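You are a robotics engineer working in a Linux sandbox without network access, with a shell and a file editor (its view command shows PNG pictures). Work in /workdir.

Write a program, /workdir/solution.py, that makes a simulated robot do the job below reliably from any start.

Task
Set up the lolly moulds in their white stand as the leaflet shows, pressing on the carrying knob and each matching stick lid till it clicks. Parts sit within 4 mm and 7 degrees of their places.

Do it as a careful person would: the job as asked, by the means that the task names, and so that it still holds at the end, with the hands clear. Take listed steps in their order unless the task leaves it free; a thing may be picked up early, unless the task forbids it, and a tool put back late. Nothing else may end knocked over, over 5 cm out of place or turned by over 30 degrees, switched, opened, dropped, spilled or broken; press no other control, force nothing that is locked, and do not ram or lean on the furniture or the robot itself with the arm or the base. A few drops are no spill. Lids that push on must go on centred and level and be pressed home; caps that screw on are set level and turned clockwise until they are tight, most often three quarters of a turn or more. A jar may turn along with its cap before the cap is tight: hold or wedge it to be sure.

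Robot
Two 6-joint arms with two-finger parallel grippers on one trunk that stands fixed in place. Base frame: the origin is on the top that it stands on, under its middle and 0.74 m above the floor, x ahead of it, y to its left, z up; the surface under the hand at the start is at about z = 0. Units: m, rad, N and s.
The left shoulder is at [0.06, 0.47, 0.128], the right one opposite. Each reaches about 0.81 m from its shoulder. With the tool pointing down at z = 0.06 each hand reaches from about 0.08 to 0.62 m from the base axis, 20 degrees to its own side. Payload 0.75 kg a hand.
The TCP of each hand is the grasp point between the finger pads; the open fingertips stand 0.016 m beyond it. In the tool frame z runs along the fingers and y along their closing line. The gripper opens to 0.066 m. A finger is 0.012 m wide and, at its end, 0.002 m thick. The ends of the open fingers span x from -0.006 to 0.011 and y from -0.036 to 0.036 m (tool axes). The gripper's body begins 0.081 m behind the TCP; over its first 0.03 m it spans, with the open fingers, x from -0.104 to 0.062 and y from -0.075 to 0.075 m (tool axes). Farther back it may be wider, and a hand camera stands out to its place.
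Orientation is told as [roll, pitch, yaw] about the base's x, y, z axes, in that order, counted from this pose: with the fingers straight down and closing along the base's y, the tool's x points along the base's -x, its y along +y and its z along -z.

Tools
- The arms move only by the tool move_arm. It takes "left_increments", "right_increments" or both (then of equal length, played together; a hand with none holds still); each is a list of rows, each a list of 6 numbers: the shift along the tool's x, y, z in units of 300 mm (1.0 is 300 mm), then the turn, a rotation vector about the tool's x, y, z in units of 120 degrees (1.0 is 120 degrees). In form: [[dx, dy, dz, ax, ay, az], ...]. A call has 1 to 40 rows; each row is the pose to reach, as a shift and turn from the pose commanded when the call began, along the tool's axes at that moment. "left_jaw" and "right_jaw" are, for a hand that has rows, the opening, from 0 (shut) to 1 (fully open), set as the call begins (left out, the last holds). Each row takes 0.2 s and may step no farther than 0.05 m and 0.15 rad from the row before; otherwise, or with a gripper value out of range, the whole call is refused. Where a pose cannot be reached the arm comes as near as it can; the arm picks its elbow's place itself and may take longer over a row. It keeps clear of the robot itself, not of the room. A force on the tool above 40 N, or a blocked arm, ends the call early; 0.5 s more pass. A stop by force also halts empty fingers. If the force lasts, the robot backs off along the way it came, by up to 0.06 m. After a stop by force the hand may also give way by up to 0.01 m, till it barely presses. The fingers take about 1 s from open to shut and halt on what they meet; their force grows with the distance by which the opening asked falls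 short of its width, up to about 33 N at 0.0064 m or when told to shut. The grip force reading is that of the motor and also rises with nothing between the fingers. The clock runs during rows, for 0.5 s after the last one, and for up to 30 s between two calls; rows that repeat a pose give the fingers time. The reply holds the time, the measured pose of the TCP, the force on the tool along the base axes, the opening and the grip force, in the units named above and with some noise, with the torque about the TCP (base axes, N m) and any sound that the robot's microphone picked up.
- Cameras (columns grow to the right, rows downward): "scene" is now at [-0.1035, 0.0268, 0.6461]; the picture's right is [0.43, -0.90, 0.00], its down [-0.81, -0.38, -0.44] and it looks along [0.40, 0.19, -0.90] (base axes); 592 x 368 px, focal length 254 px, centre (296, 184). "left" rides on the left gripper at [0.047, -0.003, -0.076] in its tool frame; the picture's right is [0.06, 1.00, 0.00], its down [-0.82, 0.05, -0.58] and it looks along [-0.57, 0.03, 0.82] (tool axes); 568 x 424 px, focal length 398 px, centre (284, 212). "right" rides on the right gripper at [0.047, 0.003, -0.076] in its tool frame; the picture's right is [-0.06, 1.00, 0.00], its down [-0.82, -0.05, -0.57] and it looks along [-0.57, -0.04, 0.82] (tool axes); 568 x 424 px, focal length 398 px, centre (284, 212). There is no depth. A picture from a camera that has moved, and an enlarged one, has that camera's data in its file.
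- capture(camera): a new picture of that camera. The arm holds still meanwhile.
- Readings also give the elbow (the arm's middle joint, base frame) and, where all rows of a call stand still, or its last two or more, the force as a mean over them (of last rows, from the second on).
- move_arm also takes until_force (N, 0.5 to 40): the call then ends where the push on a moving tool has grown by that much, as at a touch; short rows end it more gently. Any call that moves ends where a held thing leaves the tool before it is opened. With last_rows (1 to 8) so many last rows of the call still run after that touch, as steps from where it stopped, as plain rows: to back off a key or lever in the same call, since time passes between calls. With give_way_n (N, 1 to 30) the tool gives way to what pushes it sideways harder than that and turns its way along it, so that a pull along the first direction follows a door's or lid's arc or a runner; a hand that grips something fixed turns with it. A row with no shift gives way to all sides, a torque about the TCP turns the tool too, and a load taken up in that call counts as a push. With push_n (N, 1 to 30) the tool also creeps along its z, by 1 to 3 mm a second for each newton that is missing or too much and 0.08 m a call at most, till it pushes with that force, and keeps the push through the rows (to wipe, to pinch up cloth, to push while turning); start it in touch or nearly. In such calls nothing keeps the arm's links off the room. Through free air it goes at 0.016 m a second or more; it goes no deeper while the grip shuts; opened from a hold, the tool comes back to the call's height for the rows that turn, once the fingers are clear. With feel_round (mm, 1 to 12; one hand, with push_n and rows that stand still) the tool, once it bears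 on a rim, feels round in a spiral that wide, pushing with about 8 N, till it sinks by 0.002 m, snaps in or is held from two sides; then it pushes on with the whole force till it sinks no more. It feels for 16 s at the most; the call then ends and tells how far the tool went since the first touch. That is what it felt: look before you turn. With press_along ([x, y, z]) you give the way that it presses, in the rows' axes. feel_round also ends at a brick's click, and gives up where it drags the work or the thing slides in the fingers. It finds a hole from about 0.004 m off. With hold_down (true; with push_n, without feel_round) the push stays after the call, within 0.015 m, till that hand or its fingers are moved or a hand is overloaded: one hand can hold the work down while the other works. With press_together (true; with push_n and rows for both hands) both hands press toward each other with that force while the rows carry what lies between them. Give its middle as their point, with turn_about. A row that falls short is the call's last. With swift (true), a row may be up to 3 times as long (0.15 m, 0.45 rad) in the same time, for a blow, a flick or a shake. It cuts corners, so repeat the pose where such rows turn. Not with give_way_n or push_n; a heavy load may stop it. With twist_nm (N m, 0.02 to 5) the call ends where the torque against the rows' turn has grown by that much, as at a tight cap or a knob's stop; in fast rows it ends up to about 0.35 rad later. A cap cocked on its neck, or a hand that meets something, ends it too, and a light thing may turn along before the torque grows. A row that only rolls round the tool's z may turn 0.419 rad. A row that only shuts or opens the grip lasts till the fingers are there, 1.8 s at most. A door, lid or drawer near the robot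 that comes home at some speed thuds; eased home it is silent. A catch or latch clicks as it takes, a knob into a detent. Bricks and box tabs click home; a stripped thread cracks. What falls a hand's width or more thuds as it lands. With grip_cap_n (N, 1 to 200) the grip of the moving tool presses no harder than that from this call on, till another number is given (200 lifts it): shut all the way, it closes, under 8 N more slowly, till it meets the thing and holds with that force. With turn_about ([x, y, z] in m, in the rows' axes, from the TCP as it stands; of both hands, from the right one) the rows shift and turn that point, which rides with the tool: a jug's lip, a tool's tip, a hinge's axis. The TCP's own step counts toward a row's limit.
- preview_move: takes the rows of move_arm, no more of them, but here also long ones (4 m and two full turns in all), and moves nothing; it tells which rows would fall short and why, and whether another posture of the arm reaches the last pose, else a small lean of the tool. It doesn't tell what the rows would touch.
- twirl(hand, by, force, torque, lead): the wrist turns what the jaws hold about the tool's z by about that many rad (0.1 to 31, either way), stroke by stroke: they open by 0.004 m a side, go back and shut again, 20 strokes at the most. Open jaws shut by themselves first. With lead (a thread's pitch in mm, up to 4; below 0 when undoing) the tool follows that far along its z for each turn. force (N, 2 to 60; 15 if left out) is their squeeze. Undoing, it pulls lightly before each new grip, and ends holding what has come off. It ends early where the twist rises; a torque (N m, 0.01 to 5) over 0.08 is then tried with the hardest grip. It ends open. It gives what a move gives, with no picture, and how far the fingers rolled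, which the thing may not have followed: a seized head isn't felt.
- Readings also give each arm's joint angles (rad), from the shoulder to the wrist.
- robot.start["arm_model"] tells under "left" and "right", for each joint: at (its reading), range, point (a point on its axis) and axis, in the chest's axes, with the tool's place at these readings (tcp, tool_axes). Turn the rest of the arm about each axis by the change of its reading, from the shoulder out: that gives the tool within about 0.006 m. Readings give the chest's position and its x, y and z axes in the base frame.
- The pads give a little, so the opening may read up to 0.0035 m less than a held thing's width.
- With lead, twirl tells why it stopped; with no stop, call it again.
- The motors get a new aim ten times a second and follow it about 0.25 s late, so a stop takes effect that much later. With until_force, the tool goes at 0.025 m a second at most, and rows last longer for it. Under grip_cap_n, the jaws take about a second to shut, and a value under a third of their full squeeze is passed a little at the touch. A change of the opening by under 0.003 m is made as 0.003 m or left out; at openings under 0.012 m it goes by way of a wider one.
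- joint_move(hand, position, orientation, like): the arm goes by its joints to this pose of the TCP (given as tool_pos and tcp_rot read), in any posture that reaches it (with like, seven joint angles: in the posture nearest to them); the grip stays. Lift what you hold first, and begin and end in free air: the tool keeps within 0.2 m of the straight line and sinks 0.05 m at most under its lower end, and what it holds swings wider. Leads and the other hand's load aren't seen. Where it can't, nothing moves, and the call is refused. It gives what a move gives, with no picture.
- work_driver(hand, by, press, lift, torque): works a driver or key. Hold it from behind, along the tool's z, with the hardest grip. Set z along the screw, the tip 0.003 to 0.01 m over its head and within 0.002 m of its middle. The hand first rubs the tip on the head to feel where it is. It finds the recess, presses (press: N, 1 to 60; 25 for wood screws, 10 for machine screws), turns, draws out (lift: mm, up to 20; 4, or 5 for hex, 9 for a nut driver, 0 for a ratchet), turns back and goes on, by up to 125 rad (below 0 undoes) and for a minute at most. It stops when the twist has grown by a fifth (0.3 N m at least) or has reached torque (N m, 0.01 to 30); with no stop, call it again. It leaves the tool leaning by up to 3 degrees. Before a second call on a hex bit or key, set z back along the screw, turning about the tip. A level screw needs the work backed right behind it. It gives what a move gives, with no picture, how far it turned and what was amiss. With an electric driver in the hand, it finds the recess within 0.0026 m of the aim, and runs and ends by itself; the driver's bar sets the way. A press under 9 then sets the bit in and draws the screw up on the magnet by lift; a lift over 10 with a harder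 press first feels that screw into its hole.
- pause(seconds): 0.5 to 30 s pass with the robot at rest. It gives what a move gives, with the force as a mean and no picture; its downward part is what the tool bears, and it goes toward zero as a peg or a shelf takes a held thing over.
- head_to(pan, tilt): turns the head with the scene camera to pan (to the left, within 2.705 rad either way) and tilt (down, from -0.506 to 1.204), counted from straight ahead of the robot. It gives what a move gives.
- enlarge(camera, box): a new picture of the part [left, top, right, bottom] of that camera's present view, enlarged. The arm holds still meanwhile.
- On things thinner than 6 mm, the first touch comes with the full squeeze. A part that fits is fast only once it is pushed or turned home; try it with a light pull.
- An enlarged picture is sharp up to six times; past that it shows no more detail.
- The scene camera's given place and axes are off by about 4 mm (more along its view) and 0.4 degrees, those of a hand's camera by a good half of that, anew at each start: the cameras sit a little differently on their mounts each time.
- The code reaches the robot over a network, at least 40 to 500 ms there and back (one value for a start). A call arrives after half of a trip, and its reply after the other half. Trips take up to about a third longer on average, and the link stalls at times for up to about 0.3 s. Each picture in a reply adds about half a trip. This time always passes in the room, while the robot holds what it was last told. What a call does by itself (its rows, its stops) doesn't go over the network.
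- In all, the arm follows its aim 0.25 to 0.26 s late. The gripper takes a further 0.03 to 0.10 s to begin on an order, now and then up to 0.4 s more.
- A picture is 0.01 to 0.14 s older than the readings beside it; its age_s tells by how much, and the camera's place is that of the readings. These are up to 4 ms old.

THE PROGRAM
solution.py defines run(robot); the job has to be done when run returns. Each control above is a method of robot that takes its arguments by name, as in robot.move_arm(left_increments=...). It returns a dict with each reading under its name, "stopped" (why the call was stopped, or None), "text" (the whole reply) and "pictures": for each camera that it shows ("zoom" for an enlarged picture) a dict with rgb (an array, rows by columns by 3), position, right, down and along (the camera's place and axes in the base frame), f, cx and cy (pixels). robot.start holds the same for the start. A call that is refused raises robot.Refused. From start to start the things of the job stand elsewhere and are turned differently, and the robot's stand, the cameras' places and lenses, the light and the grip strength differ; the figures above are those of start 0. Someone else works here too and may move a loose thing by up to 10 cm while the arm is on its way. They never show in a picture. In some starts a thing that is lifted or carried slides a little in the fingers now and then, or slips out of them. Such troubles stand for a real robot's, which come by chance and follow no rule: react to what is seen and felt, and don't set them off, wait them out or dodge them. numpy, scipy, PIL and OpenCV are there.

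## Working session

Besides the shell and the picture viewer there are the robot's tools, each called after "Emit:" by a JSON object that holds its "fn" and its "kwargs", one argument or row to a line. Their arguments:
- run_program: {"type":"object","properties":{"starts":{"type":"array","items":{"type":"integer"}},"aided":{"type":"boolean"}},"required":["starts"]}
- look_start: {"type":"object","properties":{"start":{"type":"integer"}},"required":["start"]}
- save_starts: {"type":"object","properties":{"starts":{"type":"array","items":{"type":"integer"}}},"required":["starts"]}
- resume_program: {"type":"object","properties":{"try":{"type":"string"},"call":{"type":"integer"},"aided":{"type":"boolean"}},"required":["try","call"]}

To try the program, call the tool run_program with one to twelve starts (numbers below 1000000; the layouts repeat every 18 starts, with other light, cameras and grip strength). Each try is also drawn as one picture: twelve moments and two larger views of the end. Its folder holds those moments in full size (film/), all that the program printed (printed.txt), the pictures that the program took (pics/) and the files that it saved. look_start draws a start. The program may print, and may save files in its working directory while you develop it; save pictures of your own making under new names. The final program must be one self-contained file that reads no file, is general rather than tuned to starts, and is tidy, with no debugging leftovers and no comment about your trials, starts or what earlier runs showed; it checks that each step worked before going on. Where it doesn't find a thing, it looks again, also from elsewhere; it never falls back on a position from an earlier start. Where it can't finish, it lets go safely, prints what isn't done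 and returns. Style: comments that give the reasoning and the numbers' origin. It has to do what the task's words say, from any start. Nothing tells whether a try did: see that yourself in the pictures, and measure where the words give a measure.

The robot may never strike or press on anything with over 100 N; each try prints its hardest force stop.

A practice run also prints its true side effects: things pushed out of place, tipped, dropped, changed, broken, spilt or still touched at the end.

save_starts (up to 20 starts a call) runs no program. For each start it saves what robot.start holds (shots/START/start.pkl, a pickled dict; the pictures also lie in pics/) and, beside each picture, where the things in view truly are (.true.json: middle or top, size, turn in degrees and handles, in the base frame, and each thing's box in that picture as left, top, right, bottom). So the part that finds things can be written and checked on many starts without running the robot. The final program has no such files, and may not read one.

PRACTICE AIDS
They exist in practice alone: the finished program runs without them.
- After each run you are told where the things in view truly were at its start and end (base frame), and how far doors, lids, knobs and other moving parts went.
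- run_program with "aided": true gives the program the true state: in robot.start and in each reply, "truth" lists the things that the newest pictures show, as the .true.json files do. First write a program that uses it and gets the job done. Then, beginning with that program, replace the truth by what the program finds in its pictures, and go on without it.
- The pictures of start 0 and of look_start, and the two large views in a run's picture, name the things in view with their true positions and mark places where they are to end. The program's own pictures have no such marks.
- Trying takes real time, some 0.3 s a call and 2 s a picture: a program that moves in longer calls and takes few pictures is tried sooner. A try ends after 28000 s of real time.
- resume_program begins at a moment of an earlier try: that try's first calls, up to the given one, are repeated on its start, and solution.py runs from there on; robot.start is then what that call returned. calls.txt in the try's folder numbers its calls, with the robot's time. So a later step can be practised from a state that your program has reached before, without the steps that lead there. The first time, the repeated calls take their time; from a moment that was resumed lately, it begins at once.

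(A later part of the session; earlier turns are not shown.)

```bash
cd /workdir; cat src/p3_view.py; cat dev/hooks.py; cat dev/summ.py; ls runs/028_start47 | head -50
```

```text
# --------------------------------------------------------------------------------------
# Pictures: colour classes, and fitting a shape's edges to them
# --------------------------------------------------------------------------------------

def ramp(x, zero, one):
    return np.clip((x - zero) / (one - zero), 0, 1)


def sample(image, uv):
    """The image at picture points (pixel k has its middle at k + 0.5)."""
    uv = (np.asarray(uv) - 0.5).astype(np.float32)
    flat = uv.reshape(-1, uv.shape[-2], 2)
    got = cv2.remap(image, flat[..., 0], flat[..., 1], cv2.INTER_LINEAR,
                    borderMode=cv2.BORDER_REPLICATE)
    return got.reshape(uv.shape[:-1] + image.shape[2:])


def camera_pose(picture):
    axes = np.c_[picture["right"], picture["down"], picture["along"]]
    return pose(Rotation.from_matrix(axes).as_matrix(), picture["position"])


def colour_ratios(rgb):
    """The logs of red and of blue over green, and green. The 6 keeps grain in the dark from
    looking like colour."""
    logs = np.log(rgb + 6.0)
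    return logs[..., 0] - logs[..., 1], logs[..., 2] - logs[..., 1], rgb[..., 1]


def mat_tone(picture):
    """The commonest colour on the top in the head's picture: that of the mat which covers it."""
    view = View(picture, "scene", (0, 0, 100))
    x, y, _ = view.on_level(np.indices(view.size).T, 0.0).transpose(2, 0, 1)
    tones = np.dstack(colour_ratios(view.rgb))[(np.abs(x - 0.3) < 0.2) & (np.abs(y - 0.1) < 0.42)]
    alike = [(np.abs(tones - tone) < (0.04, 0.06, 0.2 * tone[2])).all(1) for tone in tones[::len(tones) // 200]]
    return np.median(tones[max(alike, key=np.sum)], axis=0)


class View:
    """A picture with its camera. The mat serves as the grey card against colour casts: tone is
    its colour_ratios as they are expected, and last as this camera last saw them. A view is live
    while the arms stand as it shows them; read and gap are those of the arm that carries the camera."""

    def __init__(self, picture, name, tone, last=None):
        self.name, self.T = name, camera_pose(picture)
        self.live, self.read, self.gap = True, None, None
        self.f, self.centre = picture["f"], np.array([picture["cx"], picture["cy"]])
        self.rgb = cv2.GaussianBlur(picture["rgb"].astype(np.float32), (0, 0), 0.7)
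        self.size = np.array(self.rgb.shape[1::-1])
        red, blue, green = colour_ratios(self.rgb)
        lit = (green > 0.6 * tone[2]) & (green < 1.7 * tone[2])
        for _ in range(2):
            r, b = red - tone[0], blue - tone[1]
            mat = lit & (r > -0.18) & (r < 0.1) & (np.abs(b) < 0.2) & (r + b < 0.12)  # not white in shadow
            if mat.mean() < 0.12:
                tone = tone if last is None else last
                break
            tone = [float(np.median(channel[mat])) for channel in (red, blue, green)]
        self.tone = tone
        # Log colour ratios against white; the mat lies at (-0.16, -0.12) from it.
        self.red, self.blue = red - tone[0] - 0.16, blue - tone[1] - 0.12
        self.light = self.rgb.max(2) / tone[2]
        self.maps = {}

    @property
    def eye(self):
        return self.T[:3, 3]

    def colour(self, name):
        """How surely each pixel has this colour, from 0 to 1. The limits lie in the gaps
        between the clusters that the things form in the plane of the two ratios."""
        if name not in self.maps:
            r, b, v = self.red, self.blue, self.light
            yellow_side = 0.14 - 0.12 * b - r
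            shaded = self.name != "scene"  # a hand casts its shadow on what its camera sees
            rule = {
                "pink": lambda: ramp(r, 0.10, 0.22) * ramp(b, -0.10, -0.02) * ramp(v, 0.35, 0.5),
                "teal": lambda: ramp(r, -0.25, -0.38) * ramp(b, -0.40, -0.28),
                "yellow": lambda: ramp(b, -0.38, -0.58) * ramp(yellow_side, -0.03, 0.03),
                "wood": lambda: ramp(r, 0.06, 0.14) * ramp(b, -0.08, -0.16)
                * np.maximum(ramp(yellow_side, 0.03, -0.03), ramp(b, -0.45, -0.3)),
                "white": lambda: ramp(np.abs(r), 0.17, 0.11) * ramp(np.abs(b), 0.24, 0.14)
                * np.maximum(ramp(v, 1.15, 1.6), shaded * ramp(v, 0.5, 0.8) * ramp(r, -0.1, -0.05)),
                "mat": lambda: ramp(np.abs(r + 0.16), 0.13, 0.08) * ramp(np.abs(b + 0.16), 0.24, 0.16)
                * ramp(v, 1.9, 1.6),
                "black": lambda: ramp(v, 0.85, 0.6) * ramp(r, -0.13, -0.07) * ramp(r, 0.35, 0.22)
                * ramp(b, -0.45, -0.3),
            }[name]
            self.maps[name] = rule().astype(np.float32)
        return self.maps[name]

    def depth(self, points):
        return (np.asarray(points) - self.eye) @ self.T[:3, 2]

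    def project(self, points):
        local = (np.asarray(points) - self.eye) @ self.T[:3, :3]
        return self.centre + self.f * local[..., :2] / np.maximum(local[..., 2:], 1e-4)

    def shows(self, points, margin=0):
        uv = self.project(points)
        return (self.depth(points) > 0.015) & (uv > margin).all(-1) & (uv < self.size - margin).all(-1)

    def on_level(self, uv, z):
        """Where the rays of picture points meet the level z."""
        uv = np.asarray(uv, float)
        rays = np.concatenate([(uv - self.centre) / self.f, np.ones(uv.shape[:-1] + (1,))], -1)
        rays = rays @ self.T[:3, :3].T
        return self.eye + rays * ((z - self.eye[2]) / np.minimum(rays[..., 2:], -1e-3))

    def silhouette(self, shape, T, corner=(0, 0), size=None, scale=1.0):
        size = self.size if size is None else size
        mask = np.zeros((int(size[1]), int(size[0])), np.uint8)
        for points in shape.corners:
            points = carry(T, points)
            points = points[self.depth(points) > 0.01]
            if len(points) > 2:
                uv = np.clip((self.project(points) - corner) * scale - 0.5, -2e4, 2e4)
                cv2.fillConvexPoly(mask, cv2.convexHull((uv * 16).astype(np.int32)), 1, shift=4)
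        return mask


def find_edges(view, shape, T, colour, reach, covers):
    """Looks to both sides of the shape's expected edges, up to reach (m), for the picture's.
    Gives the shape's points, the picture normals, the found places, their weights, and which
    of them lie on the silhouette."""
    point, tangent, out, on_silhouette = shape.outline(carry(inv(T), view.eye))
    world = carry(T, point)
    keep = view.shows(world, 3)
    for cover in covers:
        if keep.any():
            local = inv(cover.pose())
            keep[keep] = ~cover.shape.blocks(carry(local, view.eye), carry(local, world[keep]), grow=1 * MM)
    if keep.sum() < 4:
        return None
    point, world, on_silhouette = point[keep], world[keep], on_silhouette[keep]
    uv = view.project(world)
    way = unit(view.project(world + 1e-4 * tangent[keep] @ T[:3, :3].T) - uv)
    normal = way[:, ::-1] * (1, -1)
    normal *= np.sign(((view.project(world + 1e-4 * out[keep] @ T[:3, :3].T) - uv) * normal).sum(1))[:, None]

    span = np.clip(reach * view.f / np.median(view.depth(world)), 2.0, 45.0)
    steps = np.arange(-int(span) - 3, int(span) + 4)
    line = uv[:, None] + steps[None, :, None] * normal[:, None]
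    rgb = sum(sample(view.rgb, line + k * way[:, None]) for k in (-1, 0, 1)) / 3
    change = np.linalg.norm(rgb[:, 4:-2] - rgb[:, 2:-4], axis=2)
    own = sample(view.colour(colour), line)
    inside, outside = np.maximum(own[:, :-6], own[:, 1:-5]), np.minimum(own[:, 6:], own[:, 5:-1])
    # A silhouette has the thing's colour inside and, as a rule, another outside.
    likely = np.where(on_silhouette[:, None], (0.03 + inside) * (1.15 - outside),
                      np.maximum(own[:, :-6], own[:, 6:]))
    peak = np.zeros(change.shape, bool)
    peak[:, 1:-1] = (change[:, 1:-1] >= change[:, :-2]) & (change[:, 1:-1] > change[:, 2:])
    clear = ramp(change, 3, 22) * likely * peak
    offsets = steps[3:-3]
    best = (clear * change ** 0.3 * np.exp(-0.5 * (offsets / (0.7 * span)) ** 2)).argmax(1)
    rows, best = np.arange(len(best)), np.clip(best, 1, len(offsets) - 2)
    before, top, after = (change[rows, best + k] for k in (-1, 0, 1))
    fine = np.clip(0.5 * (before - after) / np.minimum(before - 2 * top + after, -1e-6), -0.5, 0.5)
    places = uv + (offsets[best] + fine)[:, None] * normal
    return point, normal, places, np.minimum(clear[rows, best], 1), on_silhouette


class Fit:
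    """T: the pose. seen: the length of edge that was matched. share: that as a part of the
    length which should show. info: what the pictures tell about the pose."""

    def __init__(self, T, seen=0.0, share=0.0, info=np.zeros((6, 6))):
        self.T, self.seen, self.share, self.info = T, seen, share, info


def fit(view, shape, T, colour, prior, covers=(), about=None):
    """The pose near T whose edges best match the view. prior is the information held
    beforehand, about the pose 'about' (T if left out); covers are the things in the way."""
    about, swell = T if about is None else about, 0.0
    for reach in (6 * MM, 3.5 * MM, 2 * MM, 1 * MM):
        edges = find_edges(view, shape, T, colour, reach, covers)
        if edges is None:
            return Fit(T)
        point, normal, place, clarity, on_silhouette = edges
        for tolerance in reach * np.array([1.0, 0.6, 0.4]):
            world = carry(T, point)
            uv, pixel = view.project(world), view.depth(world) / view.f
            misfit = (((uv - place) * normal).sum(1) + swell * on_silhouette) * pixel
            limit = np.maximum(tolerance, 1.2 * pixel)
            # Neighbouring points err alike, so each counts as good to 0.7 mm or a pixel only.
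            weight = clarity / (1 + (misfit / limit) ** 2) ** 2 / np.maximum(0.7 * MM, pixel) ** 2
            push = np.c_[normal, -((uv - view.centre) * normal).sum(1) / view.f] @ view.T[:3, :3].T
            # Blur makes a silhouette swell or shrink by half a pixel: the seventh unknown.
            slope = np.c_[push, np.cross(world - T[:3, 3], push), on_silhouette * pixel]
            info, pull = slope.T @ (slope * weight[:, None]), -slope.T @ (misfit * weight)
            info[6, 6] += 1 / 0.5 ** 2
            pull -= np.r_[prior @ between(about, T), swell / 0.5 ** 2]
            step = np.linalg.solve(info + np.pad(prior, (0, 1)), pull)
            T, swell = nudged(T, step[:6]), swell + step[6]
    matched = (np.abs(misfit) < 1.5 * limit) & (clarity > 0.1)
    info = info[:6, :6] - np.outer(info[:6, 6], info[6, :6]) / info[6, 6]
    return Fit(T, matched.sum() * shape.spacing, matched.mean(), info)


# ======== development hooks (not part of the final program) ========
import pickle, time, traceback
np.set_printoptions(precision=1, suppress=True, linewidth=200)
_log = open('log.txt', 'w', buffering=1); _moves = []; _t0 = time.time(); _st = {'calls': 0}
def log(*a): print('[%d %.0fs]' % (_st['calls'], time.time() - _t0), *a, file=_log)
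def desc(st):
    g = st.grip; G = g.G; p = carry(G, [0.002, 0, 0.006]) * 1000
    return f"{st.action[0:2]}{st.side[0].upper()}(z{p[2]:.0f} w{g.width*1000:.0f} a{angle_between(G[:3,2],-Z)/DEG:.0f} c{st.cost:.1f}" + (f" out{len(st.out)}" if st.action == 'pick' and len(st.out) > 1 else '') + (f" s{st.short*1000:.0f}" if st.action == 'put' and st.short else '') + ')'
class _Robot:
    def __init__(s, r): s.r = r; s.start = r.start; s.Refused = r.Refused; s.truth = None
    def __getattr__(s, n):
        f = getattr(s.r, n)
        def g(**k):
            rep = f(**k); _st['calls'] += 1
            if _st['calls'] > 1900: raise RuntimeError('dev bound')
            if rep.get('truth'): _st['truth'] = rep['truth']
            special = {a: b for a, b in k.items() if 'increments' not in a and a not in ('camera', 'box')}
            if n == 'move_arm':
                extra = [l for l in rep['text'].split('\n') if l.split(':')[0] not in rep and l.strip()]
                if rep['stopped'] or extra or 'heard' in rep:
                    side = 'left' if 'left_increments' in k else 'right'
                    log('   reply', rep['stopped'], 'F', np.array(rep[side + '_force']), {a: b for a, b in rep.items() if a not in s.start and 'mean' not in a and 'allow' not in a})
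            return rep
        return g
def _wrap(cls, name, before=None, after=None):
    f = getattr(cls, name)
    def g(self, *a, **k):
        c = before(self, *a, **k) if before else None
        r = f(self, *a, **k)
        if after: after(self, r, c, *a, **k)
        return r
    setattr(cls, name, g)
def _after_follow(arm, r, q0, goals, pace=FAST, free=True, **k):
    e = between(chain(arm.side, goals[-1])[0], arm.pose())
    if VERBOSE: log('     mv', arm.side[0], 'len %.0f' % (1000 * apart(chain(arm.side, q0)[0], chain(arm.side, goals[-1])[0])[0]), 'err', e[:3] * 1000, '%.1fdeg' % (np.linalg.norm(e[3:]) / DEG), 'F', arm.force)
_wrap(Arm, 'follow', lambda arm, *a, **k: arm.q.copy(), _after_follow)
def _rel(arm):
    part, seat = arm.part(), _st.get('seat')
    if part is None or seat is None: return ''
    S = seat.pose(); d = inv(S) @ part.pose()
    return f'at {d[:3,3]*1000} tilt {rotvec(d @ turn(Z, -yaw_of(d)))[:2]/DEG} yaw {((yaw_of(d)/DEG+90)%180-90):.1f}'
def _after_send(arm, r, c, poses, jaw=None, **k):
    if _st.get('press'): log('     press F', arm.force, _rel(arm), 'CLICK' if arm.clicked else '')
_wrap(Arm, 'send', None, _after_send)
_wrap(Arm, 'press', lambda arm, T, *a: (log('     before press', arm.force, _rel(arm), arm.clicked), _st.update(press=[T])), lambda *a: _st.update(press=None))
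def _tip(arm, point):
    part, seat = arm.part(), _st.get('seat'); e, c = ENTRY[part.kind][:2]
    p = carry(inv(seat.level(e + c[2])), carry(arm.pose(), point)); s = np.sign(p[:2])
    return np.r_[(c[:2] - np.abs(p[:2])), p[2]] * 1000
_wrap(Arm, 'sink', lambda arm, p, *a, **k: (_tip(arm, p), _st['calls']), lambda arm, r, c, p, *a, **k: log('   DIP' if k['push'] == 5 else '   SINK' if k['push'] == 7.5 else '   RIGHT', r, c[0], '->', _tip(arm, p), 'n', _st['calls'] - c[1], _rel(arm) if k['push'] > 5 else '', 'F', arm.force))
_wrap(Job, 'enter', lambda job, arm, *a: _st['calls'], lambda job, r, c, arm, *a: log('   ENTERED', arm.part(), _st['calls'] - c, _rel(arm)))
class _P(pickle.Pickler):
    def persistent_id(s, o): return _names.get(id(o))
class _U(pickle.Unpickler):
    def persistent_load(s, n): return _objs[n]
_objs = {n: o for n, o in globals().items() if isinstance(o, (Kind, Shape)) or isinstance(o, type) and o.__module__ == Job.__module__}
_objs.update({f'g{k.name}{i}': g for k in GRIPS for i, g in enumerate(GRIPS[k])}); _objs.update({f'f{s}': FINGERS[s] for s in FINGERS})
_names = {id(o): n for n, o in _objs.items()}
def _dump_job(job):
    _objs['robot'] = job.robot; _names[id(job.robot)] = 'robot'
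    h, job.world.relief.heights = job.world.relief.heights, None
    _P(open('j%04d.pkl' % _st['calls'], 'wb')).dump(job); job.world.relief.heights = h
_wrap(Job, 'advance', _dump_job)
RESUME = None
_wrap(Arm, 'jaws', None, lambda arm, r, c, gap, **k: log('     jaws', arm.side[0], gap, '-> %.1f' % (arm.gap * 1000)))
_wrap(World, 'regain', lambda w, v, t: t.T.copy(), lambda w, r, c, v, t: log('   regain', t, not np.allclose(c, t.T), between(c, t.T)[:3] * 1000, between(c, t.T)[3:] / DEG))
_wrap(World, 'search', lambda w, *a, **k: [t for t in w.things if t.T is None], lambda w, r, c, v, *a, **k: c and v.live and log('   search', v.name, [(str(t), t.T is not None and (t.middle() * 1000).round()) for t in c]))
_wrap(World, 'loosen', lambda w, *a: _st.update(loosened=True))
_wrap(World, 'sight', lambda w, *a: _st.update(loosened=False), lambda w, r, c, *a: r and setattr(r, 'stayed', not _st['loosened']))
def _draw(v, world, fits):
    im = v.rgb.clip(0, 255).astype(np.uint8)
    for t in world.known():
        P, _, _, s = t.shape.outline(carry(inv(t.pose()), v.eye)); W = carry(t.pose(), P); ok = v.shows(W, 2)
        for u, w in v.project(W[ok]).astype(int): im[w, u - 1:u + 1] = (0, 255, 0) if t in fits else (255, 0, 0)
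    cv2.imwrite('o%03d_%s.jpg' % (_st['calls'], v.name), im[:, :, ::-1])
def _after_look(job, fits, before, view, *a, **k):
    out = []
    for t, T in before.items():
        if t.T is None: out.append(f'{t} LOST'); continue
        if not t.placed(): continue
        d = between(T, t.T)
        if isinstance(t.carrier, Tool) or t is _st.get('part') or (t in fits and not fits[t].stayed):
            out.append(f"{t}: " + (f"{fits[t].share:.2f} {'' if fits[t].stayed else 'MOVED'} {d[:3]*1000}{d[3:]/DEG}" if t in fits else 'unseen'))
    log('   look', view.name, len(fits), 'S' if job.world.stand in fits else '', '; '.join(out)); _draw(view, job.world, fits)
def _state(w): return dict(P=w.P.astype(np.float32), mounts=w.mounts, bodies=[(None if b.T is None else b.T.copy(), w.bodies.index(b.carrier) if b.carrier else None) for b in w.bodies], tools={s: (t.read.copy(), t.offset.copy()) for s, t in w.tools.items()}, leaflets=w.relief.leaflets)
def _before_look(job, view, *a, **k):
    if DUMP: pickle.dump(dict(world=_state(job.world), pic={**view.pic, 'rgb': cv2.imencode('.png', view.pic['rgb'])[1]}, tone=view.tone, name=view.name, read=getattr(view, 'read', None), gap=getattr(view, 'gap', None), part=job.world.things.index(_st['part']) if _st.get('part') else None), open('s%03d.pkl' % _st['calls'], 'wb'))
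    return {t: t.T.copy() for t in job.world.known()}
_wrap(Job, 'look', _before_look, _after_look)
_wrap(Job, 'view_of', None, lambda job, v, c, name, pic: setattr(v, 'pic', pic))
def _step(job, part, step, *a): _st['part'] = part; _st['seat'] = a[0] if a else None; log(str(part), desc(step), (part.middle() * 1000).round())
_wrap(Job, 'lay', lambda job, arm: log('LAY', arm.part()))
_wrap(Job, 'carry_stand', lambda job, st: log('CARRY', desc(st), st.move))
for _n in ('pick', 'take_over', 'put'): _wrap(Job, _n, _step)
_wrap(Job, 'survey', None, lambda job, r, c: pickle.dump(dict(world=_state(job.world), carved=job.world.relief.carved, leaflets=job.world.relief.leaflets, walls=job.world.relief.walls), open('survey.pkl', 'wb')))
_wrap(Job, 'survey', None, lambda job, r, c: log('survey: missing', [str(t) for t in job.world.things if t.T is None], *[job.world.tools[s].offset / DEG for s in SHOULDER], 'walls', job.world.relief.walls))
_init = Setback.__init__
def _sb(self, *a): _init(self, *a); _st['press'] = None; log('SETBACK', *a)
Setback.__init__ = _sb
_wrap(Job, 'inspect', lambda job, seats: _st['calls'], lambda job, r, c, seats: log('INSPECT', len(seats), 'calls', _st['calls'] - c, 'open', [str(s) for s in seats if s.part is None],
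      'worst', max([(round(1000 * apart(s.part.pose(), s.pose())[0], 1), str(s)) for s in seats if s.part] or [0])))
VERBOSE = DUMP = True
_run = run
def run(robot):
    try:
        if RESUME:
            _objs['robot'] = _Robot(robot); _st['calls'] = int(RESUME[-8:-4]); job = _U(open(RESUME, 'rb')).load(); job.survey = lambda: None; Job.__getstate__ = lambda s: {k: v for k, v in s.__dict__.items() if k != 'survey'}
            globals()['Job'] = lambda r: job
        _run(_Robot(robot))
    except Exception: traceback.print_exc(limit=-3); log(traceback.format_exc())
    finally: log('end')
import sys,re
for run in sys.argv[1:]:
    out=[];cur=''
    for l in open(f'/workdir/runs/{run}/log.txt'):
        m=re.match(r'\[(\d+) \d+s\] +(.*)',l)
        if not m:
            out.append('\n'+l.rstrip()); continue
        n,t=m.groups()
        if re.match(r'(teal|pink|yellow|white) \w+ (pi|ta|pu)',t):
            w=t.split()
            if w[2].startswith('pi'): out.append(f'\n{n} {w[0][0]}{w[1][0].upper()}')
            out.append(' '+w[2][:3]+(w[4] if w[2].startswith('pu') and int(w[4][1:])>5 else ''))
        elif t.startswith('DIP'): out.append(' .' if 'True' in t else ' ,')
        elif t.startswith('SINK'): out.append('S' if 'True' in t else 's')
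        elif t.startswith('RIGHT'): out.append('R' if 'True' in t else 'r')
        elif t.startswith('ENTERED'): out.append(' in')
        elif 'CLICK' in t: out.append(' click%.0f'%float(re.search(r'F \[[^\]]*?(-?[\d.]+) *\]',t).group(1)))
        elif t.startswith('SETBACK'): out.append(f' !{n}:'+t[12:].strip()+'!')
        elif t.startswith('regain') and 'True' in t: out.append(f' regain{n}'+re.sub(r' +',' ',t[t.index('True')+4:]).strip())
        elif t.startswith(('CARRY','LAY','CHECK')): out.append(f'\n{n} '+re.sub(r' +',' ',t).strip())
        elif t.startswith('search'): out.append(f' search{n}'+re.sub(r"[ ']|array|\.",'',t[6:]).strip())
        elif 'LOST' in t: out.append(f' lost{n}:'+','.join(re.findall(r'(\w+ \w+) LOST',t)))
        elif t.startswith('reply') and not t.startswith('reply None'): out.append(f' STOP{n}:'+t[6:70])
        elif t.startswith('reply') and 'snap' not in t: out.append(f' heard{n}:'+t[t.index('{'):][:60])
        elif t.startswith('survey') and '[]' not in t: out.append(t[:60])
    print('==',run,''.join(out)[:3600])
calls.txt
film
film.png
j0021.pkl
j0034.pkl
j0049.pkl
j0099.pkl
j0111.pkl
j0141.pkl
j0154.pkl
j0159.pkl
j0197.pkl
j0211.pkl
j0261.pkl
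j0276.pkl
j0309.pkl
j0326.pkl
j0378.pkl
j0394.pkl
j0408.pkl
j0412.pkl
j0426.pkl
j0430.pkl
j0442.pkl
j0446.pkl
j0459.pkl
j0463.pkl
j0477.pkl
j0481.pkl
j0495.pkl
j0499.pkl
j0515.pkl
j0519.pkl
j0532.pkl
j0536.pkl
j0550.pkl
j0554.pkl
j0568.pkl
j0572.pkl
j0586.pkl
j0590.pkl
j0604.pkl
j0608.pkl
j0622.pkl
j0626.pkl
j0638.pkl
j0642.pkl
j0655.pkl
j0659.pkl
j0672.pkl
```

```bash
cd /workdir; python3 dev/summ.py 028_start45 028_start47 028_start48 028_start50 | cut -c1-260 | head -110
```

```text
== 028_start45 
25 wK piR taL puLa14 .sR in click16
84 tM piL taR puRa15 .s ,SR in
168 yM piL
178 LAY yellow mould search186scene[(yellowmould,([250,272,43]))]
186 yM piL
194 LAY yellow mould search202scene[(yellowmould,([250,272,43]))]
202 yM piL puLa45 !225:thing is in the way of the left hand! puLa45 !239:thing is in the way of the left hand! puLa45 !255:thing is in the way of the left hand! taR taL puLa45 !292:white stand isn't where it was! search298scene[(whitestand,([344,-20,34]))]
298 LAY yellow mould search306scene[(yellowmould,([249,272,43]))]
306 yM piL puLa15 .sr ,s ,s .s ,s !427:yellow mould doesn't find its opening! puLa14 ,s .Sr ,s ,sr ,s !547:yellow mould doesn't find its opening! puLa12 .sR in
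587 pM piR puR .SR in
631 pM piL puLa16 ,s ,SR in
696 yM piL puLa46 ,s ,SR in
763 tM piL puL ,sR regain798[-0.2 0.1 0.6] [-0.1 -0. -0.1] in
808 tL piL taR puR .S in click15
864 yL piL taR puR .S in click16
926 pL piR taL taR puR .S in click18
1003 pL piR taL puLa16 .S in click16
1058 yL piR taL puL .S in click16
1118 tL piR taL puL ,S in click16
== 028_start47 
25 wK piR taL puL .sr ,S in click14
103 tM piL puL .SR in
145 yM piL puL !157:white stand isn't where it was! search163scene[(whitestand,([117,160,34]))] puL .SR in
201 pM piL puL ,s .sR in
265 pM piL puL ,SR in
313 yM piL puLa17 ,s ,SR in
382 CARRY caL(z92 w28 a0 c0.0) [ 0. -0. 0.]
398 tM piR
408 LAY teal mould search416scene[(tealmould,([189,-30,42]))]
416 tM piL
426 LAY teal mould search434scene[(tealmould,([192,-31,42]))]
434 tM piL
442 LAY teal mould search450scene[(tealmould,([189,-32,42]))]
450 tM piL
459 LAY teal mould search467scene[(tealmould,([191,-31,42]))]
467 tM piL
477 LAY teal mould search485scene[(tealmould,([190,-31,42]))]
485 tM piR
495 LAY teal mould search503scene[(tealmould,([189,-30,43]))]
503 tM piL
515 LAY teal mould search523scene[(tealmould,([192,-32,42]))]
523 tM piR
532 LAY teal mould search540scene[(tealmould,([191,-30,42]))]
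540 tM piL
550 LAY teal mould search558scene[(tealmould,([192,-30,42]))]
558 tM piR
568 LAY teal mould search576scene[(tealmould,([188,-28,43]))]
576 tM piR
586 LAY teal mould search594scene[(tealmould,([190,-28,42]))]
594 tM piL
604 LAY teal mould search612scene[(tealmould,([190,-32,42]))]
612 tM piR
622 LAY teal mould search630scene[(tealmould,([190,-30,42]))]
630 tM piR
638 LAY teal mould search646scene[(tealmould,([189,-28,43]))]
646 tM piR
655 LAY teal mould search663scene[(tealmould,([191,-30,42]))]
663 tM piR
672 LAY teal mould search680scene[(tealmould,([190,-27,42]))]
680 tM piR
689 LAY teal mould search697scene[(tealmould,([191,-28,42]))]
697 tM piR
706 LAY teal mould search714scene[(tealmould,([190,-28,42]))]
714 tM piL
727 LAY teal mould search735scene[(tealmould,([192,-33,42]))]
735 tM piL
743 LAY teal mould search751scene[(tealmould,([192,-33,42]))]
751 tM piL
759 LAY teal mould search767scene[(tealmould,([188,-34,42]))]
767 tM piR
778 LAY teal mould search786scene[(tealmould,([193,-28,43]))]
786 tM piL
797 LAY teal mould search805scene[(tealmould,([189,-34,42]))]
805 tM piR
816 LAY teal mould search824scene[(tealmould,([191,-29,42]))]
824 tM piR
836 LAY teal mould search844scene[(tealmould,([190,-29,42]))]
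844 tM piL
853 LAY teal mould search861scene[(tealmould,([193,-30,42]))]
861 tM piR
871 LAY teal mould search879scene[(tealmould,([191,-29,42]))]
879 tM piR
890 LAY teal mould search898scene[(tealmould,([190,-28,43]))]
898 tM piR
907 LAY teal mould search915scene[(tealmould,([193,-28,42]))]
915 tM piR
925 LAY teal mould search933scene[(tealmould,([189,-28,43]))]
933 tM piL
943 LAY teal mould search951scene[(tealmould,([190,-31,42]))]
951 tM piR
961 LAY teal mould search969scene[(tealmould,([192,-29,42]))]
969 tM piL
979 LAY teal mould search987scene[(tealmould,([191,-31,42]))]
987 tM piL
999 LAY teal mould search1007scene[(tealmould,([191,-31,42]))]
1007 tM piL
1016 LAY teal mould search1024scene[(tealmould,([191,-32,43]))]
1024 tM piL
1035 LAY teal mould search1043scene[(tealmould,([189,-32,42]))]
1043 tM piR
1052 LAY teal mould search1060scene[(tealmould,([191,-30,42]))]
1060 tM piR
1069 LAY teal mould search1077scene[(tealmould,([189,-28,42]))]
1077 tM piL
1089 LAY teal mould search1097scene[(tealmould,([190,-31,42]))]
1097 tM piR
1108 LAY teal mould search1116scene[(tealmould,([192,-30,43]))]
1116 tM piL
1126 LAY teal mould search1134scene[(tealmould,([190,-32,42]))]
```

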